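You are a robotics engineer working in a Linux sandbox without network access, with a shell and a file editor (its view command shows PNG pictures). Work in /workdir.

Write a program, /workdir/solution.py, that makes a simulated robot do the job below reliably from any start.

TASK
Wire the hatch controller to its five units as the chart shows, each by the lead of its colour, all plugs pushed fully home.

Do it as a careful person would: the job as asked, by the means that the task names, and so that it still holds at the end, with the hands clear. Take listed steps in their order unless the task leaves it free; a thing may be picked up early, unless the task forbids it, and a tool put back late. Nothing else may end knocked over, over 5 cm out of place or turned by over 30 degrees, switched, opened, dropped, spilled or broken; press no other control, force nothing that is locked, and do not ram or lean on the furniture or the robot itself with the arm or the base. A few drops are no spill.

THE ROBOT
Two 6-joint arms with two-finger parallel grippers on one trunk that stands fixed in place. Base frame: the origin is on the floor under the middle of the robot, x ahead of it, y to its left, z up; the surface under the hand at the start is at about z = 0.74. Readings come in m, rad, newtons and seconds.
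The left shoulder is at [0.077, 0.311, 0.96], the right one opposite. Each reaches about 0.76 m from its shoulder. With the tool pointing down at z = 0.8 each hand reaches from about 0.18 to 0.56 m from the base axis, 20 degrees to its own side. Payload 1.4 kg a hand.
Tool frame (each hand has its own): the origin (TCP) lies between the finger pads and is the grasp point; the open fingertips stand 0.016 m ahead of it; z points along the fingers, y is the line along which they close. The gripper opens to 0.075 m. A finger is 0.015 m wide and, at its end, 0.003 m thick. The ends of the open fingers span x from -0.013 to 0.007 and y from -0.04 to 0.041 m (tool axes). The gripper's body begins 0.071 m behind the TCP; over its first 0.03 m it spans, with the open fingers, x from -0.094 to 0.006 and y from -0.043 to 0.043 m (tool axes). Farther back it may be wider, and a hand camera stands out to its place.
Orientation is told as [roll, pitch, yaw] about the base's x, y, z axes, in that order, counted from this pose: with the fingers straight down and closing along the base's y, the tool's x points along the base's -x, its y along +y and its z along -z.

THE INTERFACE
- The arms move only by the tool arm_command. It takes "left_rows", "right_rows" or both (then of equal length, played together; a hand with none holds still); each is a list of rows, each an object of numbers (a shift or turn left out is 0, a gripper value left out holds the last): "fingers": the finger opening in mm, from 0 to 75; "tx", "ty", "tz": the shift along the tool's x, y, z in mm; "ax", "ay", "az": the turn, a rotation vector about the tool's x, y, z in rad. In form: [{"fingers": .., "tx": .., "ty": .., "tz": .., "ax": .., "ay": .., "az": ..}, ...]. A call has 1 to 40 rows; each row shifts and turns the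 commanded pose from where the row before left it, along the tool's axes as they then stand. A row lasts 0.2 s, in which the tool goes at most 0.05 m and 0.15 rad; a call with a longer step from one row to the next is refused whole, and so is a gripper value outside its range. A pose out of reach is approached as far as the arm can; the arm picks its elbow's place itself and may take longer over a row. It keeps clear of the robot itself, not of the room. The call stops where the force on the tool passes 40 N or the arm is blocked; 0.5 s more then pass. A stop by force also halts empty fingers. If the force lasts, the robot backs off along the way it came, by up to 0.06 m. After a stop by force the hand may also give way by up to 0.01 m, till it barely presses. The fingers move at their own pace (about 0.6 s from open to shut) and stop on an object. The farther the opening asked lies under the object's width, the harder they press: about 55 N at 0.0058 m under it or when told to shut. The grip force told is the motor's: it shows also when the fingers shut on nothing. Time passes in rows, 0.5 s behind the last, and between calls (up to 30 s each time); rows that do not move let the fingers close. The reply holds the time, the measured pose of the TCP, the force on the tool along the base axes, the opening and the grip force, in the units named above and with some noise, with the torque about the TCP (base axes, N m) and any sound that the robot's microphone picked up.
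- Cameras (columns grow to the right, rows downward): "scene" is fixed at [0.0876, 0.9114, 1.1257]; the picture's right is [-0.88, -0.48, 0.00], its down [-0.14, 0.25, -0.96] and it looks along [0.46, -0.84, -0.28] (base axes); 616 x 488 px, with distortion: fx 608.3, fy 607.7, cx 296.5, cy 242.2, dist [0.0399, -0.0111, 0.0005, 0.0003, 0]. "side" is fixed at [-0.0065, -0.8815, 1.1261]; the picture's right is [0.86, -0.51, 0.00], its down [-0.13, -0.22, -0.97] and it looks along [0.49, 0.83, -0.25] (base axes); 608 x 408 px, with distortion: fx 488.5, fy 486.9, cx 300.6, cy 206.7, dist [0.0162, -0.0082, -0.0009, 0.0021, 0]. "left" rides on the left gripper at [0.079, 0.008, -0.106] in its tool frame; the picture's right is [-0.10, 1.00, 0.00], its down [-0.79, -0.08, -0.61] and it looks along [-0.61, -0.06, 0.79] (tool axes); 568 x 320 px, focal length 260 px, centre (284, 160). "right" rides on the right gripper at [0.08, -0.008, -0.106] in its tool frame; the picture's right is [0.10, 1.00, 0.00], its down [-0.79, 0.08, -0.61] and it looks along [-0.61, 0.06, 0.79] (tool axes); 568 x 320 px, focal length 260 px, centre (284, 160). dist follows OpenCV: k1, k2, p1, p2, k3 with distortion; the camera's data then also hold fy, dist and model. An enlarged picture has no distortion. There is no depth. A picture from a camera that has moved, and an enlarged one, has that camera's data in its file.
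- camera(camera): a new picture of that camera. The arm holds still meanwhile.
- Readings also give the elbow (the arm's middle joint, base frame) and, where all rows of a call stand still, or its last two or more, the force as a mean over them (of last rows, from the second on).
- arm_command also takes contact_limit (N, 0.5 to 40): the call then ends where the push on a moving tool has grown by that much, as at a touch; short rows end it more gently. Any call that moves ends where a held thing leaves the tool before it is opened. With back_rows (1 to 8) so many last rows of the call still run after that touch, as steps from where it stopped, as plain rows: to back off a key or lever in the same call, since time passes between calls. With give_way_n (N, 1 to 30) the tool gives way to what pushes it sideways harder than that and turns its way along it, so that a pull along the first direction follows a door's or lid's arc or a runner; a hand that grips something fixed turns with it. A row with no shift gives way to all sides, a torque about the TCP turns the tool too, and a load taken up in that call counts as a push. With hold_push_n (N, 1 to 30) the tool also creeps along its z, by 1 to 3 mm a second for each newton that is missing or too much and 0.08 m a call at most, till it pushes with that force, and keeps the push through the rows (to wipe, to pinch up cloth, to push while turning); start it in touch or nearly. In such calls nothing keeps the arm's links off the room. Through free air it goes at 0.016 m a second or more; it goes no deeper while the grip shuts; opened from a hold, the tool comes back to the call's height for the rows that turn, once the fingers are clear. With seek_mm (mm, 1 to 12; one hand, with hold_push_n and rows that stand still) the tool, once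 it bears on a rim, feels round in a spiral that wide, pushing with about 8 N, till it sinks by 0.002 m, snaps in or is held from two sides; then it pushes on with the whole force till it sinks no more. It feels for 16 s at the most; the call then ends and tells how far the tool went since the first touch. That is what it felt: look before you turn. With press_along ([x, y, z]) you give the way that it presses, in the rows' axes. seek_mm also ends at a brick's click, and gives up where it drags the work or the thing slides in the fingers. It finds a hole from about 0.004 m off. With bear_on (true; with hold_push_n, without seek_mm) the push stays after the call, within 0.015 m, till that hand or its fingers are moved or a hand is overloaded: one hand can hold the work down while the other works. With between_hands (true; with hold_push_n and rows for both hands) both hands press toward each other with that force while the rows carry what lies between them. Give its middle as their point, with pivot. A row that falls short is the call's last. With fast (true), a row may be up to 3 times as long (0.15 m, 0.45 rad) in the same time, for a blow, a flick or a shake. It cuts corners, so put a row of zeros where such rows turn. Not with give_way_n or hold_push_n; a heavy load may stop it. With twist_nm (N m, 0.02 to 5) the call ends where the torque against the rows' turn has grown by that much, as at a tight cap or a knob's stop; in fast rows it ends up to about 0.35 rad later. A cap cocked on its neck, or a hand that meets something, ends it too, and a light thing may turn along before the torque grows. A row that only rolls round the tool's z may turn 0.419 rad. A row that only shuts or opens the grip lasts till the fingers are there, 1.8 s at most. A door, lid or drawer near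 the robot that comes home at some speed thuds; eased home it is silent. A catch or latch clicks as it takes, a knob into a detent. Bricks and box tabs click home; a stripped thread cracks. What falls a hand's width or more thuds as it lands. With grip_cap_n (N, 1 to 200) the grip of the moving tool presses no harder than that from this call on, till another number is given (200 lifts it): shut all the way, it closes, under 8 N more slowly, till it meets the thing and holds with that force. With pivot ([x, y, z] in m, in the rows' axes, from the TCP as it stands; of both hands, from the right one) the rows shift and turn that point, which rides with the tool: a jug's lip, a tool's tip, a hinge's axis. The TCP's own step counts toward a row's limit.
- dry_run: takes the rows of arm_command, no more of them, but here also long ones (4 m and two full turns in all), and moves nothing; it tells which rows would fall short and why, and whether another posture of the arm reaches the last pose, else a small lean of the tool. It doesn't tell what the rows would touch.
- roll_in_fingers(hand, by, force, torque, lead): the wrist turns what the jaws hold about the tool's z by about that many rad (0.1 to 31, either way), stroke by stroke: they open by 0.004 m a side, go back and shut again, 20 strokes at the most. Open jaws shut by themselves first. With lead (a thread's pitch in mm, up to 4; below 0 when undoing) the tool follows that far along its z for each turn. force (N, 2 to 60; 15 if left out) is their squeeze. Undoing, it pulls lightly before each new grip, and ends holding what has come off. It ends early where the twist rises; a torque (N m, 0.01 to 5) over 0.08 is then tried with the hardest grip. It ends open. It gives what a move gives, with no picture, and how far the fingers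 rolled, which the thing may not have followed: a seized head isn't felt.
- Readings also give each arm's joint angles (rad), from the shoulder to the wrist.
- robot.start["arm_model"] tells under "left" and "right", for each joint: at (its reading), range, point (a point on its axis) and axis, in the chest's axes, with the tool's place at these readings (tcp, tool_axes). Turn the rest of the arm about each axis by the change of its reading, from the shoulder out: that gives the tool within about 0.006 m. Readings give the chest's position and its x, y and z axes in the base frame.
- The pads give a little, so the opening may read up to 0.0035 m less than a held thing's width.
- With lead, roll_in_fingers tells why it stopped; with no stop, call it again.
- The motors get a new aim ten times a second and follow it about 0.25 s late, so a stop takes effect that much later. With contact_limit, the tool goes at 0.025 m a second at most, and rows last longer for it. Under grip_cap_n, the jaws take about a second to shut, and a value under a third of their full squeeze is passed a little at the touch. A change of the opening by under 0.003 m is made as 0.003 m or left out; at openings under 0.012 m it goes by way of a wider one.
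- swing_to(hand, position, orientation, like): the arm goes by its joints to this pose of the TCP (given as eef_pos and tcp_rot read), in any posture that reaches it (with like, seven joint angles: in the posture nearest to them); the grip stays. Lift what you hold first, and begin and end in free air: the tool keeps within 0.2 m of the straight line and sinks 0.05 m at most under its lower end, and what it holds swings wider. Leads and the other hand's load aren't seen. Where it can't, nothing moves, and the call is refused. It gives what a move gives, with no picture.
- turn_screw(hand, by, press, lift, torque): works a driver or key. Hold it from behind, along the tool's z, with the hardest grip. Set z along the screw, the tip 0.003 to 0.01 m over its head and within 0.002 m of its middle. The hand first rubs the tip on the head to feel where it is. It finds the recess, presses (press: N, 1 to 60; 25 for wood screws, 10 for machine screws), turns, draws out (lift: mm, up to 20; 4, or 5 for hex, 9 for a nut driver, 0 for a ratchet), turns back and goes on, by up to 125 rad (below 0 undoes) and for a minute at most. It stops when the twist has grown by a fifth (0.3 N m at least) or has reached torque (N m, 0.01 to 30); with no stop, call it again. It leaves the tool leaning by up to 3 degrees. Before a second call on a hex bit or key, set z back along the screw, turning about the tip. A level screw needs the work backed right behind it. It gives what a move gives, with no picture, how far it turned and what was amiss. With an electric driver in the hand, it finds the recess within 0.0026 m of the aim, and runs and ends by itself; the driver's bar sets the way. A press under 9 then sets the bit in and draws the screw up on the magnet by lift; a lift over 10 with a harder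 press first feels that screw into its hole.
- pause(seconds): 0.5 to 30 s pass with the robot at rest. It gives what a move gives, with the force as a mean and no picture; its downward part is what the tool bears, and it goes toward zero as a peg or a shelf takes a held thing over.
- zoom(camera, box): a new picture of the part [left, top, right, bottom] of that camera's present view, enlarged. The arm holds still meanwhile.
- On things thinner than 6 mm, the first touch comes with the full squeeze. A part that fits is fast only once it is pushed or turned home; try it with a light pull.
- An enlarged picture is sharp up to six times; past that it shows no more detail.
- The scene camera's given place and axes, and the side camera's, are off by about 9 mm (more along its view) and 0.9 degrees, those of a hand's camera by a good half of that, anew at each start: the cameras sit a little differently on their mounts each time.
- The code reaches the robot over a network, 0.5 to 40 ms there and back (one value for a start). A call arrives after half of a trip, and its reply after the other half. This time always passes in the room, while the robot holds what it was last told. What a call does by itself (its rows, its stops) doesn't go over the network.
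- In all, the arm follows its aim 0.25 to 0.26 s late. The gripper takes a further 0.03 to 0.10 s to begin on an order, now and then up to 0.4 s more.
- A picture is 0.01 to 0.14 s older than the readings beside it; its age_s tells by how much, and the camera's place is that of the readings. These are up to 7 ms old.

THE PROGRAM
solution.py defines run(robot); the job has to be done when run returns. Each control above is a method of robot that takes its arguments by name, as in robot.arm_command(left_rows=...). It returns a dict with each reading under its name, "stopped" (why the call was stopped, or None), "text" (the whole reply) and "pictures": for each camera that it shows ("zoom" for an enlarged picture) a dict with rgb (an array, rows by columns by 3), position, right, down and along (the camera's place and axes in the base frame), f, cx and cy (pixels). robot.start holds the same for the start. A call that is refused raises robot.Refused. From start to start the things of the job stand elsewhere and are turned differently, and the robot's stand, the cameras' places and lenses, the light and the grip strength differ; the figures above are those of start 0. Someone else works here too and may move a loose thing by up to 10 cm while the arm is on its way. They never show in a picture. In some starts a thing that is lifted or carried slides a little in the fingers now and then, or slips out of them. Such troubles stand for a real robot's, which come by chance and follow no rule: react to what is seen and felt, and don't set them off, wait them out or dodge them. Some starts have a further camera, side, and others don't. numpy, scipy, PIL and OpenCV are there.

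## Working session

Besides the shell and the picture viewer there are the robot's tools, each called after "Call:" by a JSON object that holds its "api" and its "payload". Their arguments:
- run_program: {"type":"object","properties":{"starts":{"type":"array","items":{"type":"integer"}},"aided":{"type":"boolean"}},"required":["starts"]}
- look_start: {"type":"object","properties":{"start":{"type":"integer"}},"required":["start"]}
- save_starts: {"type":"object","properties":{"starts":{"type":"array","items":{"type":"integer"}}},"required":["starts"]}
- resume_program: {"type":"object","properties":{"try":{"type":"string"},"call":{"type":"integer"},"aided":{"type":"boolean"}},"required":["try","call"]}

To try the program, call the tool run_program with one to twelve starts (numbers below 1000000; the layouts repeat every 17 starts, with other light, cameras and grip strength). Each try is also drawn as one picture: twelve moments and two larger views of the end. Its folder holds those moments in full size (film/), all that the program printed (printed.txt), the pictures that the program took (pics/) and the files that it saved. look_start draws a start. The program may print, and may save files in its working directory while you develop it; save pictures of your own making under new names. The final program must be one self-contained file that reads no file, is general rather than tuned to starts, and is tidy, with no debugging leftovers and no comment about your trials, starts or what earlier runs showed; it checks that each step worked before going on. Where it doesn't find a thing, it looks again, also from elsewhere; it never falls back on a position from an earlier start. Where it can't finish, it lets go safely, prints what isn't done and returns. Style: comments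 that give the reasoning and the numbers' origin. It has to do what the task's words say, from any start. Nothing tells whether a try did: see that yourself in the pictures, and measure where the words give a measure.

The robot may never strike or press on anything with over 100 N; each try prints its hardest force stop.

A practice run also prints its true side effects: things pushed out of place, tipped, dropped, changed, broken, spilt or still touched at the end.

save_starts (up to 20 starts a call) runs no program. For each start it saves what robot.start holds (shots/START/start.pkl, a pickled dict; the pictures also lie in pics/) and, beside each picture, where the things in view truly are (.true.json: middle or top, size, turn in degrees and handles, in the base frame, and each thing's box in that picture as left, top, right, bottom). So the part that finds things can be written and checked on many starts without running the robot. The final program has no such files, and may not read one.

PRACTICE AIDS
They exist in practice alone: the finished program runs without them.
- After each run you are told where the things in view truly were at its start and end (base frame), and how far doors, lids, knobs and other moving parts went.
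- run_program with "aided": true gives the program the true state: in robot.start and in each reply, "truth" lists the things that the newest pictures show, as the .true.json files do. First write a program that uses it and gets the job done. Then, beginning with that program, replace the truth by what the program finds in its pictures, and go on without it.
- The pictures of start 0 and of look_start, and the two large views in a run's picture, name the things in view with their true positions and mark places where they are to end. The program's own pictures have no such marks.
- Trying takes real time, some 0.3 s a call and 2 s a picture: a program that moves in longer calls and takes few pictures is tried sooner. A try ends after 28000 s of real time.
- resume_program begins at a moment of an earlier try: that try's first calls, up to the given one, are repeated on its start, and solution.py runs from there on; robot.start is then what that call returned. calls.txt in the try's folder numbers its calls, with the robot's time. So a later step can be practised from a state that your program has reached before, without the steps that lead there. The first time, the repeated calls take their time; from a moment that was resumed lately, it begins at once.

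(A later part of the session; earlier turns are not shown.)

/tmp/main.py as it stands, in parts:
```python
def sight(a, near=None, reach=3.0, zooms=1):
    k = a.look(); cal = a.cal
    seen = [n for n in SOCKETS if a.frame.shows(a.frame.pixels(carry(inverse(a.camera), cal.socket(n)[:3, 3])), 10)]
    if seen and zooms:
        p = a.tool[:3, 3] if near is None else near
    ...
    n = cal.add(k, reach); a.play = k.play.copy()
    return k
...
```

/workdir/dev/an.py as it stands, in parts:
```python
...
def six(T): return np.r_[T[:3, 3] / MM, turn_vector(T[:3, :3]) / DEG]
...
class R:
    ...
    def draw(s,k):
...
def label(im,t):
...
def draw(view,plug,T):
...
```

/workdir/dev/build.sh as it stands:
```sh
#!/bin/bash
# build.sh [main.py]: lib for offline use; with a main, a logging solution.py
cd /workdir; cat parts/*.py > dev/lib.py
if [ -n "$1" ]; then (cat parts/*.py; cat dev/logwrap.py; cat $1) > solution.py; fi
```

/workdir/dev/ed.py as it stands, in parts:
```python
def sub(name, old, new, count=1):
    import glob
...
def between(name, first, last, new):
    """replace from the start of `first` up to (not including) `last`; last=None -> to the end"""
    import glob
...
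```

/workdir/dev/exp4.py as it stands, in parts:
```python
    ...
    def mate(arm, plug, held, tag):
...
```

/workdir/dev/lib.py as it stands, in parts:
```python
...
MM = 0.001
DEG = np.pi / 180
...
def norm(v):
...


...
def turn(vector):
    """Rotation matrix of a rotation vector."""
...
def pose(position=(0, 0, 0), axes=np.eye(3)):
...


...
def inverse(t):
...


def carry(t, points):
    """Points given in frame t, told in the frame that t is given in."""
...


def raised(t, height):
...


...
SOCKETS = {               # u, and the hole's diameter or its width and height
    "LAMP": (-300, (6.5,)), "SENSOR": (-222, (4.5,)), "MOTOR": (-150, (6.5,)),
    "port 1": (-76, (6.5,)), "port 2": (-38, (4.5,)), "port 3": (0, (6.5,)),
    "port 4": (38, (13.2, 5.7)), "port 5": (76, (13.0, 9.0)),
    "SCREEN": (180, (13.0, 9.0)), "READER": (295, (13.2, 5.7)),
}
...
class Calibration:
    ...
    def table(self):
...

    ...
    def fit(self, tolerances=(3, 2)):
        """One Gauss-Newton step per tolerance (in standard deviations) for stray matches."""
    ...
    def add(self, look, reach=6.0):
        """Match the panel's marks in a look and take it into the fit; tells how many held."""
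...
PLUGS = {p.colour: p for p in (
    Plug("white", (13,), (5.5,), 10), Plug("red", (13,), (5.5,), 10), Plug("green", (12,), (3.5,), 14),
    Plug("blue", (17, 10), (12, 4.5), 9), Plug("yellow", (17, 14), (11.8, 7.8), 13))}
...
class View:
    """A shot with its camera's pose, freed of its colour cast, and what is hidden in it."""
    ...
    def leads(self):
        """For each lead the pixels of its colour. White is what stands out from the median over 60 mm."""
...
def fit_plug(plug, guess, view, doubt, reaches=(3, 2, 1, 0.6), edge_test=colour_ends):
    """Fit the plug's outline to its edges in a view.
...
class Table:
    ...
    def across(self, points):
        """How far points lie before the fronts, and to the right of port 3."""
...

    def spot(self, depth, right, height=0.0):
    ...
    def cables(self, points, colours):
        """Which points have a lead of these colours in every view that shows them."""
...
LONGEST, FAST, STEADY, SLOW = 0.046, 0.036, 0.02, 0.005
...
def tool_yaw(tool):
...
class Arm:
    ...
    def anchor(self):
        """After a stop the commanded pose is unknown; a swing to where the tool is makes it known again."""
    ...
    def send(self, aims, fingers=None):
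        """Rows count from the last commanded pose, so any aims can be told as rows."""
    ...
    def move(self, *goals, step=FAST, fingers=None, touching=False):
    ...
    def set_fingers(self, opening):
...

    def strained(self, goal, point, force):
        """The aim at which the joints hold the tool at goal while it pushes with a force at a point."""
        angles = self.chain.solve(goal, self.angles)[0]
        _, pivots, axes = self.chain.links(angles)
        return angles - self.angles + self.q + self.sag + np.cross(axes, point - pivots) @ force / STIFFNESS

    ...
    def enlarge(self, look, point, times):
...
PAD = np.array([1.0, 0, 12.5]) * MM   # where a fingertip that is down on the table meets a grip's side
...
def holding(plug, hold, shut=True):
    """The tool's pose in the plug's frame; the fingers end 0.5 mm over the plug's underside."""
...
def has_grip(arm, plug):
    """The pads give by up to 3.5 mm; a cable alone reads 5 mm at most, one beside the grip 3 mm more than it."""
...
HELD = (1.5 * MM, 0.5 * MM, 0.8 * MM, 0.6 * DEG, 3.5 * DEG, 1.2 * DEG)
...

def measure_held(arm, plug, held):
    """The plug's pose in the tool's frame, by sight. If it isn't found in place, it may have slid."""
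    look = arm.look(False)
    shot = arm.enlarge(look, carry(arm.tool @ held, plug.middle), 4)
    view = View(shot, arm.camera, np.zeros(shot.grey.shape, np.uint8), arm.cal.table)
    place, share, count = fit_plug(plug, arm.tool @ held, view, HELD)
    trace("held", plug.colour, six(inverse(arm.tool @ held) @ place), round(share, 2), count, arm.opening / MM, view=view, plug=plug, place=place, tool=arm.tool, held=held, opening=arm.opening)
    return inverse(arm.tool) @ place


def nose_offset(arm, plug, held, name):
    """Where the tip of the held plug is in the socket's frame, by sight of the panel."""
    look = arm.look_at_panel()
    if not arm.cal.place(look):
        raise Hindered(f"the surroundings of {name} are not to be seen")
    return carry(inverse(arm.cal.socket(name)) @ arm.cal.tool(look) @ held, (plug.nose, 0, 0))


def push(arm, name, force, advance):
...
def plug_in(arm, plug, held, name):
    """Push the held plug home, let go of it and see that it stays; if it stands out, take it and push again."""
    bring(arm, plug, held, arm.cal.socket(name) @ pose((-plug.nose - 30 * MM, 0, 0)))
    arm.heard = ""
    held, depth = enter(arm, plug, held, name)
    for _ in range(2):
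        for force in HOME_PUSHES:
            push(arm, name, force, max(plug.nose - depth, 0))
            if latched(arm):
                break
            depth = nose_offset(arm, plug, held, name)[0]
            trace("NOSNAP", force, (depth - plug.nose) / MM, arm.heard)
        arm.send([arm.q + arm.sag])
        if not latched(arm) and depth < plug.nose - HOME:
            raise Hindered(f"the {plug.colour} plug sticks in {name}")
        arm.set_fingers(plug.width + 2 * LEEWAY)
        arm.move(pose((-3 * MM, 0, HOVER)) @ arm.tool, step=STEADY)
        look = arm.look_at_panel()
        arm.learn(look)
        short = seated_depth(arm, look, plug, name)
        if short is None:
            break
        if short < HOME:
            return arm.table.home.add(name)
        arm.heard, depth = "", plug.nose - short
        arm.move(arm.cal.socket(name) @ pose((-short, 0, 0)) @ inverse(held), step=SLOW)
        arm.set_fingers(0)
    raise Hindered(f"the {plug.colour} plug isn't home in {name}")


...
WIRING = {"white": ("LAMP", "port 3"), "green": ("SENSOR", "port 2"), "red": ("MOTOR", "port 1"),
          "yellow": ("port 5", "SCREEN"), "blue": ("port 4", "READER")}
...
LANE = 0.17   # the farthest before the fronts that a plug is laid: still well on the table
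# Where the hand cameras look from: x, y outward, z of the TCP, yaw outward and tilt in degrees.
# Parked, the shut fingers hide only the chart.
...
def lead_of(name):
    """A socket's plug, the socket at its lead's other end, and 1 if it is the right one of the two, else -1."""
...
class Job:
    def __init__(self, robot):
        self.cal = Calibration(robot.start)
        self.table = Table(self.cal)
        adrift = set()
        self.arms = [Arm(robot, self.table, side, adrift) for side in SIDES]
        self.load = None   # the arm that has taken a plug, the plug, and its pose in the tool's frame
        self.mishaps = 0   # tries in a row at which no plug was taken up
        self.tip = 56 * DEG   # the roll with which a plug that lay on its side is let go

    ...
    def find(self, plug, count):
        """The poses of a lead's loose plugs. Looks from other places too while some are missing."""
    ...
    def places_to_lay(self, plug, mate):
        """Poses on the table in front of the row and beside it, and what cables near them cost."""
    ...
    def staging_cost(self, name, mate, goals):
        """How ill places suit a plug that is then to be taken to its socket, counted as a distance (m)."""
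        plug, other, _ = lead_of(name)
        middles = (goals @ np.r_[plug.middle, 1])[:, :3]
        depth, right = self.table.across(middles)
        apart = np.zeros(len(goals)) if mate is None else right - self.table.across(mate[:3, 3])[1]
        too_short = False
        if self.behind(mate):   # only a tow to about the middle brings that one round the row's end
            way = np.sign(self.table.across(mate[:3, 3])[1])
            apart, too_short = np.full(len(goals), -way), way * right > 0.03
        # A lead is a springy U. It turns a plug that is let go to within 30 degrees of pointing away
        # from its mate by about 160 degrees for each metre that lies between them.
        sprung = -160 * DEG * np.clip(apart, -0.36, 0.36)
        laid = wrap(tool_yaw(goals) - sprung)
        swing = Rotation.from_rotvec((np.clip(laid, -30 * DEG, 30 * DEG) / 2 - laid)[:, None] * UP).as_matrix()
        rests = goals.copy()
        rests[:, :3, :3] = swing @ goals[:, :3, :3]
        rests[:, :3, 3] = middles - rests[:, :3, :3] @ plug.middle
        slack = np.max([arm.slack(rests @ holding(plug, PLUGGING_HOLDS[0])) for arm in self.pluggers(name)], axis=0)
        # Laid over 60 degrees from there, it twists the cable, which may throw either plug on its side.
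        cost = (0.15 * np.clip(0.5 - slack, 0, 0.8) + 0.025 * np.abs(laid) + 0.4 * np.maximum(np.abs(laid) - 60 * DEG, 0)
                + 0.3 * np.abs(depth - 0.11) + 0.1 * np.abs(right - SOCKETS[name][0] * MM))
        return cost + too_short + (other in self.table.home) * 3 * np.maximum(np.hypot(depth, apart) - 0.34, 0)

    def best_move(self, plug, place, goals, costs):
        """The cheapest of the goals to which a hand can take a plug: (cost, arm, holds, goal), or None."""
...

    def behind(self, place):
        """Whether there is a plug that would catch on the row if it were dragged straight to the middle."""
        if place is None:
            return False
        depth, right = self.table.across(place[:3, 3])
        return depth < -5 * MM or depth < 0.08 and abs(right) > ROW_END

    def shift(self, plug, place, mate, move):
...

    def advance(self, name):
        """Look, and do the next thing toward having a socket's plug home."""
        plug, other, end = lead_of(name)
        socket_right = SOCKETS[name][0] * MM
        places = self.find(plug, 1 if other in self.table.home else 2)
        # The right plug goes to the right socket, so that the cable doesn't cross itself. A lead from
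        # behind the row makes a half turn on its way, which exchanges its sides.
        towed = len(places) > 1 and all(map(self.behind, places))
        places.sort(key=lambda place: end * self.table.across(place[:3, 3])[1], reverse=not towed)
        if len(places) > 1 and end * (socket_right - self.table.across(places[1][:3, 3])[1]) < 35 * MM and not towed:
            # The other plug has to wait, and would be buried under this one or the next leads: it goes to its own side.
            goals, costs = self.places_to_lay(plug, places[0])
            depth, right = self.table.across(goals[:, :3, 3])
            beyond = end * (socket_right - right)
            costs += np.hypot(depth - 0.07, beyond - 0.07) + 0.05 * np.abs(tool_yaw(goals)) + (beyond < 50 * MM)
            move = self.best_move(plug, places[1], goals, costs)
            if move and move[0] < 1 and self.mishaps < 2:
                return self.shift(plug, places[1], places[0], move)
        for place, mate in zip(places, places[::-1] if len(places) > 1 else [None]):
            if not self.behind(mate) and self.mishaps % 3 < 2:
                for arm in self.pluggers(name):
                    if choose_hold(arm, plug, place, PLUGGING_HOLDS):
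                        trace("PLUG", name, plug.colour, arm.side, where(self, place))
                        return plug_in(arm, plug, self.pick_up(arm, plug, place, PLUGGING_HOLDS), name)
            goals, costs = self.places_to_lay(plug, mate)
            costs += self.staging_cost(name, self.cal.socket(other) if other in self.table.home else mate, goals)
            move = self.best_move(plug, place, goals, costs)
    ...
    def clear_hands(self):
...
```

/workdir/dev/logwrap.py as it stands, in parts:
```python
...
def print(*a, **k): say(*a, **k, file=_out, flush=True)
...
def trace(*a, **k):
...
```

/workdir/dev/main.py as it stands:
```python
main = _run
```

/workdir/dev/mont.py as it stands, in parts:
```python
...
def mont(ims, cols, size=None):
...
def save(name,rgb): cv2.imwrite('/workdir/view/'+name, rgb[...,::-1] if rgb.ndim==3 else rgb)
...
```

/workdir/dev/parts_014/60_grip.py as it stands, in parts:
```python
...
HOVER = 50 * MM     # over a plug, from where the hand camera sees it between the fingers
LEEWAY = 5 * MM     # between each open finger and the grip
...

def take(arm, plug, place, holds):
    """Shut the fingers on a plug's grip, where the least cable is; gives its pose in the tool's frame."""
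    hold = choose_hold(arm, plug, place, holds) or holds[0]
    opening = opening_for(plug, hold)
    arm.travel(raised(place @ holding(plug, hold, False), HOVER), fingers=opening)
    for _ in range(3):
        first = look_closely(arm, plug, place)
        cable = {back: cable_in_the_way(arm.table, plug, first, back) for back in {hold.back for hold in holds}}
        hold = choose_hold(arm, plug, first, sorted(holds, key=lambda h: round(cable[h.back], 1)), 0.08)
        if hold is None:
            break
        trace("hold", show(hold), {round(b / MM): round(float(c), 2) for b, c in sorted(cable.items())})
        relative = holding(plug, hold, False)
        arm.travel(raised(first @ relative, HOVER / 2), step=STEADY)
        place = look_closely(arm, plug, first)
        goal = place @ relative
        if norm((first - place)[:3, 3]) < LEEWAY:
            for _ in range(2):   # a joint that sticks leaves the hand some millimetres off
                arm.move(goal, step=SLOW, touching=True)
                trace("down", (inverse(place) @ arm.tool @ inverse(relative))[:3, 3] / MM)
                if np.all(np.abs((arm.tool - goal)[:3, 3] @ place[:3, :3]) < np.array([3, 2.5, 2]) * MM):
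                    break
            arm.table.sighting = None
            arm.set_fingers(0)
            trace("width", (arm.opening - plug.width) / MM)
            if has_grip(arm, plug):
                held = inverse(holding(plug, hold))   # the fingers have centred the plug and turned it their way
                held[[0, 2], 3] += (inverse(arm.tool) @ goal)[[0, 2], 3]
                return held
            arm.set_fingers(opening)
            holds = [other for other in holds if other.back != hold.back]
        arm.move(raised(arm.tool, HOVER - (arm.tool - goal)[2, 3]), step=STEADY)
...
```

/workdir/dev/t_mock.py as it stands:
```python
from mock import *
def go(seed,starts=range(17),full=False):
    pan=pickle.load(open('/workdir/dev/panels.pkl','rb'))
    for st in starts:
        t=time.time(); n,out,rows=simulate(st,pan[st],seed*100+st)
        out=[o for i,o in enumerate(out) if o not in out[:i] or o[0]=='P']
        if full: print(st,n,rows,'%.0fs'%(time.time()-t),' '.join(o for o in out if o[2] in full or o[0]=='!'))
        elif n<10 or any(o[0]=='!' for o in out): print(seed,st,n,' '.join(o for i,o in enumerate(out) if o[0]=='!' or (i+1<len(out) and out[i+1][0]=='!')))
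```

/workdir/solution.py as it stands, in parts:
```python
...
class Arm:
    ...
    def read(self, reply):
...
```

```bash
cd /workdir; for s in 18 21 32 28; do echo == $s; grep -hE ' (held|enter) ' runs/014_*start$s/out.txt | awk '{ $2=""; printf "%s", $0; if ($3=="enter") print ""; else printf " |"}' | sed -e 's/{[^}]*}//g' -e 's/  */ /g' -e 's/\[ /[/g' | cut -c1-220; done
```

```text
== 18
136 held blue [-0.56 -0.21 0.97 -0.86 -7.71 -0.39] 0.76 87 15.80 #8 |149 enter port 4 [0. 0.] [-1.95 -0.7 -0.27] [1.33 -0.43 0.17] [3.97 -0.09 0.06]
231 held white [-0.03 -0.33 0.16 -0.01 -0.31 -0.44] 0.49 40 11.40 #30 |244 enter LAMP [0. 0.] [-2.84 0.95 1.01] [1.13 0.27 0.39] [3.57 0.24 0.26]
287 held white [-0.51 -0.29 -0.13 0.02 -0.44 -0.64] 0.67 54 11.20 #42 |300 enter port 3 [0. 0.] [-2.21 0. 0.66] [1.87 0.03 -0.07] [3.42 0.06 -0.09]
368 held green [-0.04 -0.12 0.1 -0.03 0.25 0.15] 0.65 51 10.60 #52 |381 enter SENSOR [0. 0.] [-2.59 -0.94 -0.13] [3.79 0.12 0.05] [9.3 0.17 -0.06]
417 held green [-0.06 -0.38 0.02 -0.02 0.1 -0.78] 0.67 53 10.60 #57 |430 enter port 2 [0. 0.] [-1.33 -1.34 0.84] [3.85 -0.13 -0.04] [9.02 -0.14 -0.1 ]
528 held blue [-0.92 0.03 0.63 0.41 0.62 -0.26] 0.79 80 15.80 #68 |541 enter READER [0. 0.] [-2.98 -0.91 0.46] [1.42 -0.18 0.28] [3.57 -0.09 0.14]
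641 held yellow [-0.53 -0.51 0.45 -0.16 -0.43 -1.26] 0.77 85 16.30 #82 |654 enter SCREEN [0. 0.] [-2.19 0.59 0.34] [3.71 0. -0.14] [8.49 0.11 -0.17]
719 held yellow [-0.83 -0.22 0.48 0.32 0.23 -0.39] 0.86 96 16.10 #90 |732 enter port 5 [0. 0.] [-2.61 -0.96 2.73] [4.15 -0.17 -0.1 ] [8.75 0.2 -0.2 ]
841 held red [1.06 -0.28 0.49 -0.02 -1.19 -0.46] 0.68 57 11.40 #105 |854 enter MOTOR [0. 0.] [-2.88 -1.18 0.15] [2.85 -0.02 -0.06] [5.22 -0.03 -0.07]
889 held red [-0.78 -0.34 0.41 0. -2.6 -0.63] 0.68 60 11.40 #110 |902 enter port 1 [0. 0.] [-1.05 -0.82 0.77] [2.9 -0.1 -0.14] [5.6 -0.13 -0.19]
== 21
96 held blue [-0.12 -0.11 0.21 0.12 -0.27 -0.4 ] 0.76 76 15.60 #4 |109 enter port 4 [0. 0.] [-3.74 0.79 -0.2 ] [1.5 0.46 0.02] [4.07 0.04 -0.07]
185 held white [-0.41 -0.13 0.47 -0.04 -1.12 -0.45] 0.54 41 11.40 #25 |198 enter LAMP [0. 0.] [-3.31 -0.61 1.11] [1.2 0.04 0.17] [4.15 0.04 0.06]
240 held white [-0.47 0.01 0.32 -0.02 -1.33 -0.09] 0.67 51 11.20 #36 |253 enter port 3 [0. 0.] [-2.29 -0.76 -0.18] [1.78 0. 0.2 ] [4.45 -0.01 0.18]
291 held green [-0.61 0.07 -0.32 -0.02 -0.43 0.38] 0.70 50 10.60 #42 |304 enter SENSOR [0. 0.] [-2.42 -0.32 0.96] [3.55 0.03 -0.16] [8.72 0.07 -0.17]
340 held green [-1.6 -0.07 0.63 0.03 0.85 0.01] 0.48 33 10.60 #47 |353 enter port 2 [0. 0.] [-3.6 -0.67 0.08] [4.22 0.04 -0.45] [10.55 -0.01 -0.57]
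391 held blue [-0.49 -0. 0.41 0.4 0.13 0.03] 0.78 77 15.60 #52 |404 enter READER [0. 0.] [-5.4 1.62 -1.15] [0.96 0.28 0.29] [3.11 0.08 0.2 ]
503 held yellow [-1.41 0.01 0.05 -0.27 -0.18 0.08] 0.85 93 16.10 #66 |516 enter SCREEN [0. 0.] [-2.91 -0.37 0.1 ] [3.1 -0.3 0.13] [7.84 -0.07 0.02]
561 held yellow [-1.73 0.06 -0.58 0.76 -1.55 -0.34] 0.84 92 16.10 #78 |574 enter port 5 [0. 0.] [-2.58 0.77 1.55] [3.39 0.04 0.1 ] [8.73 -0.14 0.09]
675 held red [-1.14 -0.05 0.21 0.02 0.88 0.04] 0.77 58 11.20 #92 |688 enter MOTOR [0. 0.] [-3.33 1. -0.67] [1.97 -0.03 -0.05] [4.72 0.02 -0.16]
725 held red [-1.87 -0.09 -0.56 0.01 2.26 0.03] 0.84 63 11.20 #97 |738 enter port 1 [0. 0.] [-4.63 0.22 0.23] [2.44 -0.07 -0.22] [5.67 -0.08 -0.27]
== 32
108 held blue [0.03 0.09 0.48 -0.02 -0.43 -0.19] 0.74 71 15.80 #4 |121 enter port 4 [0. 0.] [-3.3 0.52 1.17] [1.56 -0.61 -0.02] [4.4 -0.1 -0.1]
159 held white [1.48 -0.28 0.76 0.02 0.19 -0.66] 0.35 28 11.20 #11 |172 enter LAMP [0. 0.] [-4.6 0.64 1.3 ] [2.69 -0.12 0.45] [5.83 -0.12 0.3 ]
211 held white [-0.78 -0.02 -0.49 -0.02 -0.36 -0.15] 0.62 49 11.60 #19 |224 enter port 3 [0. 0.] [-2.35 -0.3 0.8 ] [1.25 -0.3 0.4 ] [2.63 -0.36 0.38]
293 held green [-1.08 -0.08 -0.14 -0. -0.42 0.1 ] 0.69 52 10.20 #30 |306 enter SENSOR [0. 0.] [-1.4 -1.59 -0.64] [3.31 0.07 0.16] [8.39 0.12 0.09]
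342 held green [-0.52 0.2 0.62 -0.01 0.07 0.12] 0.57 42 10.60 #35 |355 enter port 2 [0. 0.] [-2.8 0.81 1.18] [2.66 0.23 -0.88] [9.39 -0.1 -0.21]
391 held blue [0.02 0.23 0.27 -0.7 0.52 0.39] 0.76 73 15.80 #40 |404 enter READER [0. 0.] [-1.25 0.7 0.31] [1.33 0.13 0.09] [3.4 0.13 0.06]
526 held yellow [-1.75 0.4 0.81 -0.34 -0.63 0.33] 0.81 88 16.20 #57 |539 enter SCREEN [0. 0.] [-3.29 -0.57 -0.5 ] [1.81 -0.1 -1.64] [7.74 0.46 0.03]
575 held yellow [-0.96 0.28 0.56 -0.08 0.32 0.45] 0.71 77 15.80 #64 |588 enter port 5 [0. 0.] [-2.7 1.08 1.74] [2.93 0.4 0.15] [8.37 -0.06 -0.03]
656 held red [0.01 0.27 0.76 0.02 0.29 0.56] 0.71 55 11.20 #74 |669 enter MOTOR [0. 0.] [-3.55 0.81 1.24] [2.21 -0.03 -0.01] [5.18 -0. -0.05]
706 held red [-1.6 -0.28 1. 0.02 1.58 -0.38] 0.76 61 11.60 #79 |719 enter port 1 [0. 0.] [-3.17 -0.37 1.19] [2.37 0.04 -0.18] [5.12 -0.05 -0.18]
== 28
96 held blue [0.68 0.09 0.41 -0.8 0.21 -0.06] 0.78 75 15.70 #4 |109 enter port 4 [0. 0.] [-3.65 -0.52 0.85] [1.49 0.06 0.08] [3.88 -0.16 0.05]
153 held white [-0.37 -0.04 -0.14 -0.03 -0.06 -0.47] 0.69 54 11.20 #17 |166 enter LAMP [0. 0.] [-3.09 -0.38 1.28] [0.37 0.18 0.47] [3.33 0.16 0.46]
207 held white [0.21 -0.05 -0.25 -0.01 0.23 -0.18] 0.61 49 11.20 #26 |220 enter port 3 [0. 0.] [-3.44 -0.2 1.31] [1.56 -0.29 0.63] [4.72 -0.28 0.59]
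371 held green [-1.58 -0.1 0.3 -0.02 0.22 -0.05] 0.62 46 10.50 #35 |384 enter SENSOR [0. 0.] [-5.67 0.63 -1.56] [3.41 -0.03 -0.15] [5.53 0. -0.12]
```

```bash
cd /workdir; cat > dev/t_slip.py <<'EOF'
from an import *
def cases():
    for n,st in ((14,18),(14,21),(14,32),(14,28)):
        r=R(n,st)
        for k,e in enumerate(r.extra):
            if e['kind']=='held': yield (st,k),PLUGS[e['plug']],r.view(k),e['tool'],e['held'],e['place']
def slid(held,pitch,dx,dz):
    pad=carry(inverse(held),PAD)
    return held@pose(pad+(dx,0,dz),turn((0,pitch,0)))@pose(-pad)
EOF
dev/py <<'EOF'
from t_slip import *
rng=np.random.default_rng(0)
C=list(cases())
def single(plug,tool,held,view): return fit_plug(plug,tool@held,view,HELD)
def multi(plug,tool,held,view,test=colour_ends,margin=1.15):
    first=fit_plug(plug,tool@held,view,HELD,edge_test=test)
    fits=[fit_plug(plug,tool@slid(held,p*DEG,x*MM,z*MM),view,HELD,edge_test=test) for p,x,z in product((-16,0,16),(-5,0,5),(0,-3))]
    best=max(fits,key=lambda f:f[1]*f[2])
    best= best if best[1]>margin*first[1] else first
    if test is not colour_ends: best=fit_plug(plug,best[0],view,HELD,(1,0.6)) if best is not first else single(plug,tool,held,view)
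    return best
for amp in (0,0.5,1):
    E={}
    for key,plug,view,tool,held,place in C:
        g=slid(held,*(rng.uniform(-1,1,3)*amp*np.array([22*DEG,8*MM,1.5*MM])+(0,0,amp*1.5*MM)))
        for nm,f in (('single',single),('multi',multi),('any',lambda *a:multi(*a,test=any_contrast,margin=1.1))):
            t=time.time(); P,sh,c=f(plug,tool,g,view)
            e=(carry(inverse(place)@P,(plug.nose,0,0))-(plug.nose,0,0))/MM
            E.setdefault(nm,[]).append((*e,six(inverse(place)@P)[4],time.time()-t,plug.colour=='white'))
    for nm,e in E.items():
        e=np.array(e); bad=(np.abs(e[:,2])>1.2)|(np.abs(e[:,0])>2)
        print(amp,nm,'rms',np.sqrt((e[:,:4]**2).mean(0)),'bad',bad.sum(),'white',int(e[bad,5].sum()),'of',len(e),'t %.2f'%e[:,4].mean())
EOF
```

```text
0 single rms [0.12 0.04 0.04 0.14] bad 0 white 0 of 34 t 0.01
0 multi rms [1.29 0.1  2.58 4.2 ] bad 2 white 1 of 34 t 0.11
0 any rms [0.13 0.04 0.04 0.14] bad 0 white 0 of 34 t 0.12
0.5 single rms [1.25 0.29 1.45 2.83] bad 7 white 5 of 34 t 0.01
0.5 multi rms [1.79 0.09 2.74 4.4 ] bad 6 white 5 of 34 t 0.10
0.5 any rms [1.25 0.1  0.71 1.21] bad 6 white 5 of 34 t 0.11
1 single rms [ 2.95  0.38  5.14 11.04] bad 21 white 8 of 34 t 0.01
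1 multi rms [1.5  0.25 2.1  3.79] bad 7 white 5 of 34 t 0.10
1 any rms [1.08 0.24 1.56 2.56] bad 8 white 5 of 34 t 0.10
```

```bash
cd /workdir; dev/py <<'EOF'
from t_slip import *
C=list(cases())
ims=[label(draw(view,plug,place),str(key)) for key,plug,view,tool,held,place in C if plug.colour=='white'][:6]+[label(draw(view,plug,place),str(key)) for key,plug,view,tool,held,place in C if key in ((21,47),(18,8),(18,90))]
print(ims[0].shape)
save('a.png',mont(ims,3))
EOF
```

```text
(320, 568, 3)
```

View /workdir/view/a.png

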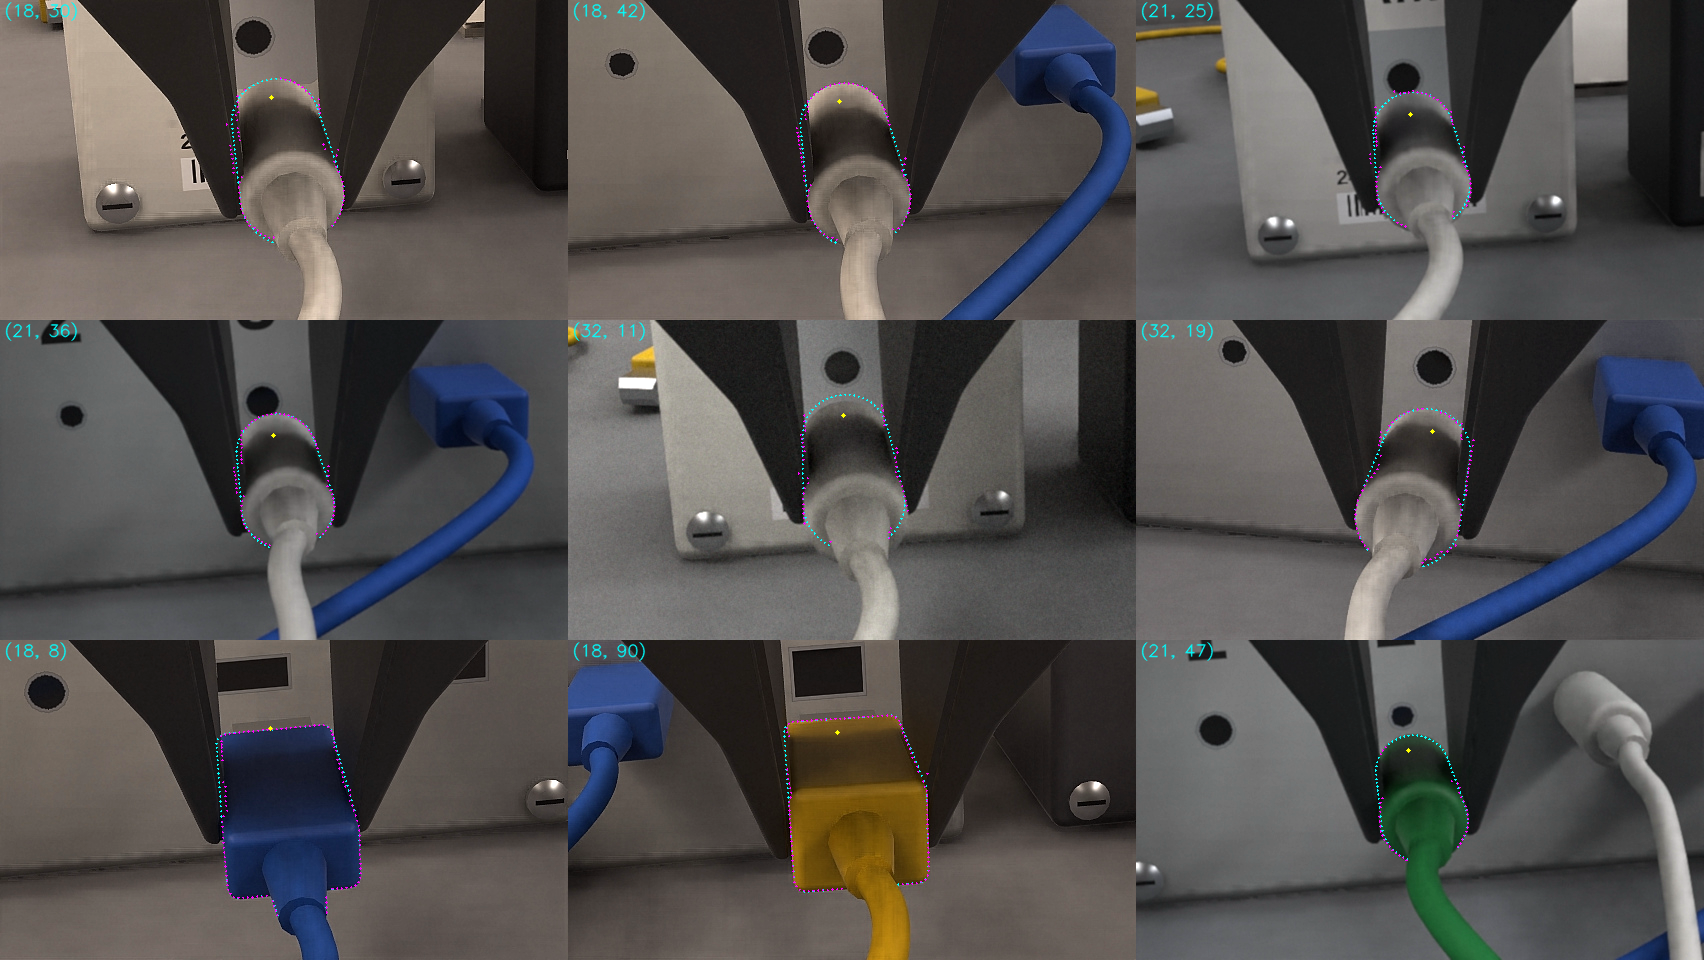

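```bash
cd /workdir; dev/py <<'EOF'
from ed import *
between('70','def measure_held','def nose_offset','''def measure_held(arm, plug, held):
    """The plug's pose in the tool's frame, by sight. It may have slid or pitched between the pads."""
    look, expected, pad = arm.look(False), arm.tool @ held, carry(inverse(held), PAD)
    shot = arm.enlarge(look, carry(expected, plug.middle), 4)
    view = View(shot, arm.camera, np.zeros(shot.grey.shape, np.uint8), arm.cal.table)
    slides = [pose(pad + (along * MM, 0, down * MM), turn((0, pitch * DEG, 0))) @ pose(-pad)
              for pitch, along, down in product((0, -16, 16), (0, -5, 5), (0, -3))]
    fits = [fit_plug(plug, expected @ slide, view, HELD, edge_test=any_contrast) for slide in slides]
    slid, share, _ = max(fits, key=lambda fit: fit[1] * fit[2])
    if share > 1.1 * fits[0][1]:
        place, share, count = fit_plug(plug, slid, view, HELD, (1, 0.6))
    else:
        place, share, count = fit_plug(plug, expected, view, HELD)
    trace("held", plug.colour, six(inverse(expected) @ place), round(share, 2), count, arm.opening / MM, view=view, plug=plug, place=place, tool=arm.tool, held=held, opening=arm.opening)
    return inverse(arm.tool) @ place


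''')
sub('60','''def take(arm''','''def come_down(arm, goal, place):
    """Lower the open fingers round the grip of the plug at a place; tells whether they got there.

    A joint that sticks leaves the hand some millimetres off. Then it comes down anew, aiming off the other way.
    """
    aim, allowed = goal, np.array([3, 2.5, 2]) * MM
    for attempts_left in (2, 1, 0):
        arm.move(aim, step=SLOW, touching=True)
        error = (arm.tool - goal)[:3, 3]
        trace("down", error @ place[:3, :3] / MM)
        worst = np.max(np.abs(error @ place[:3, :3]) / allowed)
        if worst < 1 or worst > 3 or not attempts_left:   # over 3, a finger stands on something
            return worst < 1.7
        aim = pose(-0.6 * error) @ aim
        arm.move(raised(aim, HOVER / 4), step=SLOW)


def take(arm''')
sub('60','''        if norm((first - place)[:3, 3]) < LEEWAY:
            for _ in range(2):   # a joint that sticks leaves the hand some millimetres off
                arm.move(goal, step=SLOW, touching=True)
                trace("down", (inverse(place) @ arm.tool @ inverse(relative))[:3, 3] / MM)
                if np.all(np.abs((arm.tool - goal)[:3, 3] @ place[:3, :3]) < np.array([3, 2.5, 2]) * MM):
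                    break
            arm.table.sighting = None
''','''        if norm((first - place)[:3, 3]) < LEEWAY and come_down(arm, goal, place):
            arm.table.sighting = None
            arm.relax()
''')
sub('50','''    def strained(self''','''    def relax(self):
        """Aim at where the arm is, so that it presses on nothing."""
        self.anchor()
        self.send([self.q + self.sag])

    def strained(self''')
sub('70','arm.send([arm.q + arm.sag])','arm.relax()')
EOF
sed -n '/^def take/,/^def has_grip/p' parts/60_grip.py
```

```text
def take(arm, plug, place, holds):
    """Shut the fingers on a plug's grip, where the least cable is; gives its pose in the tool's frame."""
    hold = choose_hold(arm, plug, place, holds) or holds[0]
    opening = opening_for(plug, hold)
    arm.travel(raised(place @ holding(plug, hold, False), HOVER), fingers=opening)
    for _ in range(3):
        first = look_closely(arm, plug, place)
        cable = {back: cable_in_the_way(arm.table, plug, first, back) for back in {hold.back for hold in holds}}
        hold = choose_hold(arm, plug, first, sorted(holds, key=lambda h: round(cable[h.back], 1)), 0.08)
        if hold is None:
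            break
        trace("hold", show(hold), {round(b / MM): round(float(c), 2) for b, c in sorted(cable.items())})
        relative = holding(plug, hold, False)
        arm.travel(raised(first @ relative, HOVER / 2), step=STEADY)
        place = look_closely(arm, plug, first)
        goal = place @ relative
        if norm((first - place)[:3, 3]) < LEEWAY and come_down(arm, goal, place):
            arm.table.sighting = None
            arm.relax()
            arm.set_fingers(0)
            trace("width", (arm.opening - plug.width) / MM)
            if has_grip(arm, plug):
                held = inverse(holding(plug, hold))   # the fingers have centred the plug and turned it their way
                held[[0, 2], 3] += (inverse(arm.tool) @ goal)[[0, 2], 3]
                return held
            arm.set_fingers(opening)
            holds = [other for other in holds if other.back != hold.back]
        arm.move(raised(arm.tool, HOVER - (arm.tool - goal)[2, 3]), step=STEADY)
    raise Hindered(f"the fingers get no clean hold of the {plug.colour} plug")


def has_grip(arm, plug):
```

```bash
cd /workdir; dev/py <<'EOF'
from ed import *
between('60','''        if norm((first - place)[:3, 3]) < LEEWAY and come_down''','''        arm.move(raised(arm.tool, HOVER - (arm.tool - goal)''','''        if norm((first - place)[:3, 3]) < LEEWAY:
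            if come_down(arm, goal, place):
                arm.table.sighting = None
                arm.relax()
                arm.set_fingers(0)
                trace("width", (arm.opening - plug.width) / MM)
                if has_grip(arm, plug):
                    held = inverse(holding(plug, hold))   # the fingers have centred the plug and turned it their way
                    held[[0, 2], 3] += (inverse(arm.tool) @ goal)[[0, 2], 3]
                    return held
                arm.set_fingers(opening)
            holds = [other for other in holds if other.back != hold.back]
''')
between('80','''        if len(places) > 1 and end * (socket_right''','''        for place, mate in zip(places''','''        if len(places) > 1 and not towed and self.mishaps < 2 and self.set_aside(name, *places):
            return
''')
sub('80','''        socket_right = SOCKETS[name][0] * MM
        places = self.find(plug, 1 if''','''        places = self.find(plug, 1 if''')
sub('80','''    def advance(self, name):''','''    def move_toward(self, plug, place, mate, depth, right):
        """The move that lays a plug nearest to a spot, pointing at the row; or None."""
        goals, costs = self.places_to_lay(plug, mate)
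        off = norm((goals[:, :3, 3] - self.table.spot(depth, right))[:, :2] * (0.5, 1))
        near = off < 30 * MM
        return self.best_move(plug, place, goals[near], (costs + 2 * off + 0.05 * np.abs(tool_yaw(goals)))[near])

    def make_room(self, plug, right, way):
        """Move a loose lead out from where a plug's loop will lie; drawn from under it, it would drag that along."""
        ground = self.table.spot(*np.meshgrid(np.arange(0.03, 0.24, 3 * MM), right + np.arange(-0.05, 0.05, 3 * MM)))
        for colour, ends in WIRING.items():
            if (colour not in self.moved_aside | {plug.colour} and not self.table.home & set(ends)
                    and self.table.cables(ground, [colour]).sum() > 10):
                self.moved_aside.add(colour)
                for rank, farther in enumerate((0.20, 0.14)):   # its far plug first, so that the lead doesn't cross
                    places = sorted(self.find(PLUGS[colour], 2), key=lambda place: -way * self.right_of(place))
                    move = len(places) > 1 and self.move_toward(PLUGS[colour], places[rank], places[1 - rank], WAITING, right + way * farther)
                    if move:
                        self.shift(PLUGS[colour], places[rank], places[1 - rank], move)
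                        self.clear_hands()
                return True
        return False

    def set_aside(self, name, place, mate):
        """Move the mate of the plug that goes to a socket if it can't wait where it lies; tells if there was need."""
        plug, _, end = lead_of(name)
        depth, right = self.table.across(mate[:3, 3])
        # On the far side of the socket it would be buried under its own cable or the next leads.
        beyond = end * (SOCKETS[name][0] * MM - right)
        # A loop that hangs over the table's edge would pull it down once the other plug is carried off.
        hanging = depth > LANE and norm((mate - place)[:3, 3]) < 0.2
        if beyond > 35 * MM and not hanging:
            return False
        right = SOCKETS[name][0] * MM - end * max(beyond, 65 * MM)
        if self.make_room(plug, right, -end):
            return True
        move = self.move_toward(plug, mate, place, WAITING, right)
        if move:
            self.shift(plug, mate, place, move)
        return bool(move)

    def advance(self, name):''')
sub('80','''    def behind(self, place):''','''    def right_of(self, place):
        return self.table.across(place[:3, 3])[1]

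    def behind(self, place):''')
sub('80','''        self.tip = 56''','''        self.moved_aside = set()   # the leads that have been moved to make room
        self.tip = 56''')
sub('80','''# Where the hand cameras look from''','''WAITING = 0.07   # before the fronts, where a plug waits for its turn: its loop of 0.17 m is then on the table
# Where the hand cameras look from''')
sub('80','right - self.table.across(mate[:3, 3])[1]','right - self.right_of(mate)')
sub('80','np.sign(self.table.across(mate[:3, 3])[1])','np.sign(self.right_of(mate))')
sub('80','end * self.table.across(place[:3, 3])[1]','end * self.right_of(place)')
EOF
dev/build.sh; dev/py <<'EOF'
from t_mock import go
go(0,range(17),full='bwg')
EOF
```

```text
0 10 1841 4s S:br (d97 u31 3°)>(d90 u110 0°)F10 P:br P:wl P:wl S:gr (d133 u211 14°)>(d105 u-204 59°)F35 P:gl P:gl P:br
1 10 1652 4s S:bl (d70 u-28 -4°)>(d90 u110 0°)F10 P:bl S:wl (d45 u-273 -4°)>(d90 u-234 0°)F20 P:wl P:wl P:gl P:gl P:br
2 10 1725 4s S:br (d106 u61 -3°)>(d90 u110 0°)F10 P:br P:wl P:wl S:gr (d194 u225 14°)>(d120 u215 0°)F-12 S:gr (d210 u164 14°)>(d120 u-84 0°)F-12 P:gl P:gr P:br
3 10 1674 3s S:br (d65 u-56 -7°)>(d90 u110 0°)F10 P:br P:wl P:wl S:gr (d101 u96 28°)>(d105 u-219 50°)F20 P:gl P:gr P:br
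4 10 1773 4s P:br S:wl (d191 u-192 -23°)>(d90 u-189 0°)F10 P:wl P:wl P:gl P:gl P:br
5 10 1772 4s S:br (d49 u-74 -1°)>(d90 u110 0°)F10 P:br P:wl P:wl S:gr (d74 u243 8°)>(d105 u-219 59°)F28 P:gl P:gl P:br
6 10 1692 4s P:br P:wl P:wl S:gr (d132 u181 21°)>(d105 u-219 59°)F41 P:gl P:gl P:br
7 10 1630 3s P:br P:wl P:wl P:gl P:gl P:br
8 10 1709 4s S:bl (d111 u46 -3°)>(d90 u110 0°)F10 P:br P:wl P:wl S:gl (d118 u204 -3°)>(d105 u-219 59°)F20 P:gl P:gl P:br
9 10 1560 3s P:bl P:wl P:wl P:gl P:gl P:br
10 10 1553 3s P:bl P:wl P:wl P:gl P:gl P:br
11 10 1770 4s P:br P:wl P:wl S:gr (d200 u219 4°)>(d120 u215 0°)F-12 S:gl (d205 u158 4°)>(d105 u-219 59°)B10 P:gl P:gl P:br
12 10 1696 4s S:bl (d58 u49 -13°)>(d90 u110 0°)F10 P:bl P:wl P:wl P:gl P:gl P:br
13 10 1765 4s S:br (d54 u-53 20°)>(d90 u110 0°)F20 P:br P:wl P:wl S:gr (d164 u194 19°)>(d105 u-219 59°)F35 P:gl P:gl P:br
14 10 1636 3s S:br (d56 u-73 21°)>(d90 u110 0°)F20 P:br P:wl P:wl P:gl P:gl P:br
15 10 1619 3s P:br P:wl P:wr S:gr (d112 u234 37°)>(d105 u-249 50°)F20 P:gl P:gr P:br
16 10 1696 4s S:br (d60 u-11 37°)>(d90 u110 0°)F10 P:br P:wl P:wl P:gl P:gl P:br
```

```bash
cd /workdir; sed -i 's/max(beyond, 65 \* MM)/max(beyond, 60 * MM)/' parts/80_job.py; dev/build.sh dev/main.py; python -c "import ast;ast.parse(open('solution.py').read())"
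```

```text
(no output)
```

Call:
{"api": "run_program", "payload": {"starts": [45,19,35,31], "aided": true}}

```text
start 45: the program ran to its end; ended at 784 s after 1198 calls; force stops 0; side effects: none; picture: runs/015_start45/film.png
truly, at the start (base frame, m): red lead middle [0.559, -0.415, 0.743]; red plug middle [0.451, -0.402, 0.746], turned 99.0 degrees; red plug middle [0.46, -0.461, 0.746], turned 99.0 degrees; green lead middle [0.15, -0.187, 0.714]; green plug middle [0.249, -0.147, 0.747], turned -86.0 degrees; green plug middle [0.254, -0.208, 0.746], turned -86.0 degrees; white lead middle [0.301, 0.16, 0.743]; white plug middle [0.409, 0.189, 0.746], turned -90.0 degrees; white plug middle [0.405, 0.126, 0.746], turned -93.0 degrees; yellow lead middle [0.719, 0.285, 0.743]; yellow plug middle [0.63, 0.351, 0.747], turned 69.0 degrees; yellow plug middle [0.608, 0.295, 0.747], turned 69.0 degrees; blue lead middle [0.296, -0.033, 0.742]; blue plug middle [0.403, -0.018, 0.745], turned -97.0 degrees; blue plug middle [0.392, -0.076, 0.745], turned -99.0 degrees; wiring chart middle [0.672, -0.093, 0.873], turned -88.0 degrees
truly, at the end (base frame, m): red lead middle [0.559, -0.415, 0.743]; red plug middle [0.451, -0.402, 0.746], turned 99.0 degrees; red plug middle [0.46, -0.461, 0.746], turned 99.0 degrees; green lead middle [0.33, 0.116, 0.754]; green plug middle [0.442, 0.222, 0.778], turned -90.0 degrees; green plug middle [0.442, 0.038, 0.778], turned -90.0 degrees; white lead middle [0.339, 0.151, 0.753]; white plug middle [0.44, 0.3, 0.778], turned -89.0 degrees; white plug middle [0.44, 0.0, 0.778], turned -90.0 degrees; yellow lead middle [0.719, 0.285, 0.743]; yellow plug middle [0.63, 0.351, 0.747], turned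 69.0 degrees; yellow plug middle [0.608, 0.295, 0.747], turned 69.0 degrees; blue lead middle [0.335, -0.164, 0.753]; blue plug middle [0.439, -0.038, 0.778], turned -90.0 degrees; blue plug middle [0.439, -0.295, 0.778], turned -90.0 degrees
EXC

start 19: the program ran to its end; ended at 619 s after 820 calls; force stops 0; side effects: none; picture: runs/015_start19/film.png
truly, at the start (base frame, m): red lead middle [0.728, -0.451, 0.743]; red plug middle [0.632, -0.399, 0.746], turned 77.0 degrees; red plug middle [0.619, -0.457, 0.746], turned 77.0 degrees; green lead middle [0.156, -0.27, 0.712]; green plug middle [0.244, -0.209, 0.747], turned -75.0 degrees; green plug middle [0.26, -0.27, 0.746], turned -76.0 degrees; white lead middle [0.293, 0.246, 0.743]; white plug middle [0.401, 0.232, 0.746], turned -113.0 degrees; white plug middle [0.378, 0.177, 0.746], turned -113.0 degrees; yellow lead middle [0.55, 0.412, 0.743]; yellow plug middle [0.442, 0.387, 0.747], turned 119.0 degrees; yellow plug middle [0.471, 0.334, 0.747], turned 119.0 degrees; blue lead middle [0.245, -0.071, 0.742]; blue plug middle [0.351, -0.046, 0.745], turned -93.0 degrees; blue plug middle [0.348, -0.106, 0.745], turned -93.0 degrees
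truly, at the end (base frame, m): red lead middle [0.332, 0.062, 0.756]; red plug middle [0.44, 0.026, 0.778], turned -89.0 degrees; red plug middle [0.44, 0.1, 0.778], turned -90.0 degrees; green lead middle [0.332, 0.077, 0.754]; green plug middle [0.442, 0.172, 0.778], turned -90.0 degrees; green plug middle [0.442, -0.012, 0.778], turned -90.0 degrees; white lead middle [0.339, 0.095, 0.753]; white plug middle [0.439, 0.25, 0.777], turned -88.0 degrees; white plug middle [0.44, -0.05, 0.778], turned -90.0 degrees; yellow lead middle [0.332, -0.157, 0.755]; yellow plug middle [0.441, -0.23, 0.778], turned -90.0 degrees; yellow plug middle [0.441, -0.126, 0.777], turned -90.0 degrees; blue lead middle [0.337, -0.217, 0.753]; blue plug middle [0.439, -0.088, 0.778], turned -90.0 degrees; blue plug middle [0.44, -0.345, 0.778], turned -90.0 degrees

start 35: the program ran to its end; ended at 758 s after 1011 calls; force stops 0; side effects: none; picture: runs/015_start35/film.png
truly, at the start (base frame, m): red lead middle [0.698, -0.294, 0.743]; red plug middle [0.588, -0.293, 0.746], turned 105.0 degrees; red plug middle [0.604, -0.351, 0.746], turned 105.0 degrees; green lead middle [0.218, -0.071, 0.74]; green plug middle [0.326, -0.049, 0.746], turned -94.0 degrees; green plug middle [0.323, -0.108, 0.746], turned -94.0 degrees; white lead middle [0.307, 0.417, 0.743]; white plug middle [0.414, 0.44, 0.746], turned -94.0 degrees; white plug middle [0.41, 0.38, 0.746], turned -94.0 degrees; yellow lead middle [0.742, 0.451, 0.743]; yellow plug middle [0.637, 0.457, 0.747], turned 96.0 degrees; yellow plug middle [0.643, 0.397, 0.747], turned 96.0 degrees; blue lead middle [0.282, 0.171, 0.742]; blue plug middle [0.388, 0.195, 0.745], turned -94.0 degrees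; blue plug middle [0.385, 0.135, 0.745], turned -94.0 degrees; wiring chart middle [0.653, 0.114, 0.873], turned -93.0 degrees
truly, at the end (base frame, m): red lead middle [0.302, 0.021, 0.745]; red plug middle [0.349, -0.197, 0.747], turned -180.0 degrees; red plug middle [0.357, 0.234, 0.746], turned 2.0 degrees; green lead middle [0.33, 0.227, 0.754]; green plug middle [0.442, 0.322, 0.778], turned -90.0 degrees; green plug middle [0.442, 0.138, 0.778], turned -90.0 degrees; white lead middle [0.339, 0.252, 0.753]; white plug middle [0.44, 0.4, 0.778], turned -90.0 degrees; white plug middle [0.44, 0.1, 0.778], turned -90.0 degrees; yellow lead middle [0.332, -0.009, 0.755]; yellow plug middle [0.441, -0.08, 0.778], turned -90.0 degrees; yellow plug middle [0.441, 0.024, 0.778], turned -90.0 degrees; blue lead middle [0.334, -0.059, 0.754]; blue plug middle [0.439, 0.062, 0.778], turned -90.0 degrees; blue plug middle [0.439, -0.195, 0.778], turned -90.0 degrees
EXC

start 31: the program ran to its end; ended at 434 s after 691 calls; force stops 0; side effects: none; picture: runs/015_start31/film.png
truly, at the start (base frame, m): red lead middle [0.706, -0.397, 0.743]; red plug middle [0.598, -0.417, 0.746], turned 117.0 degrees; red plug middle [0.625, -0.47, 0.746], turned 117.0 degrees; green lead middle [0.358, -0.084, 0.742]; green plug middle [0.474, -0.093, 0.746], turned -108.0 degrees; green plug middle [0.444, -0.146, 0.746], turned -109.0 degrees; white lead middle [0.318, 0.243, 0.743]; white plug middle [0.42, 0.283, 0.746], turned -85.0 degrees; white plug middle [0.425, 0.223, 0.746], turned -85.0 degrees; yellow lead middle [0.649, 0.466, 0.743]; yellow plug middle [0.542, 0.496, 0.747], turned 90.0 degrees; yellow plug middle [0.543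, 0.436, 0.747], turned 90.0 degrees; blue lead middle [0.335, 0.046, 0.744]; blue plug middle [0.412, 0.127, 0.745], turned -57.0 degrees; blue plug middle [0.45, 0.064, 0.745], turned -69.0 degrees
truly, at the end (base frame, m): red lead middle [0.706, -0.397, 0.743]; red plug middle [0.598, -0.417, 0.746], turned 117.0 degrees; red plug middle [0.625, -0.47, 0.746], turned 117.0 degrees; green lead middle [0.383, 0.118, 0.751]; green plug middle [0.474, -0.035, 0.746], turned 36.0 degrees; green plug middle [0.492, 0.222, 0.778], turned 91.0 degrees; white lead middle [0.411, 0.184, 0.757]; white plug middle [0.49, 0.3, 0.777], turned -89.0 degrees; white plug middle [0.49, 0.0, 0.778], turned -91.0 degrees; yellow lead middle [0.649, 0.466, 0.743]; yellow plug middle [0.542, 0.496, 0.747], turned 90.0 degrees; yellow plug middle [0.543, 0.436, 0.747], turned 90.0 degrees; blue lead middle [0.405, -0.026, 0.749]; blue plug middle [0.49, -0.038, 0.778], turned -90.0 degrees; blue plug middle [0.446, 0.051, 0.745], turned -30.0 degrees
EXC
```

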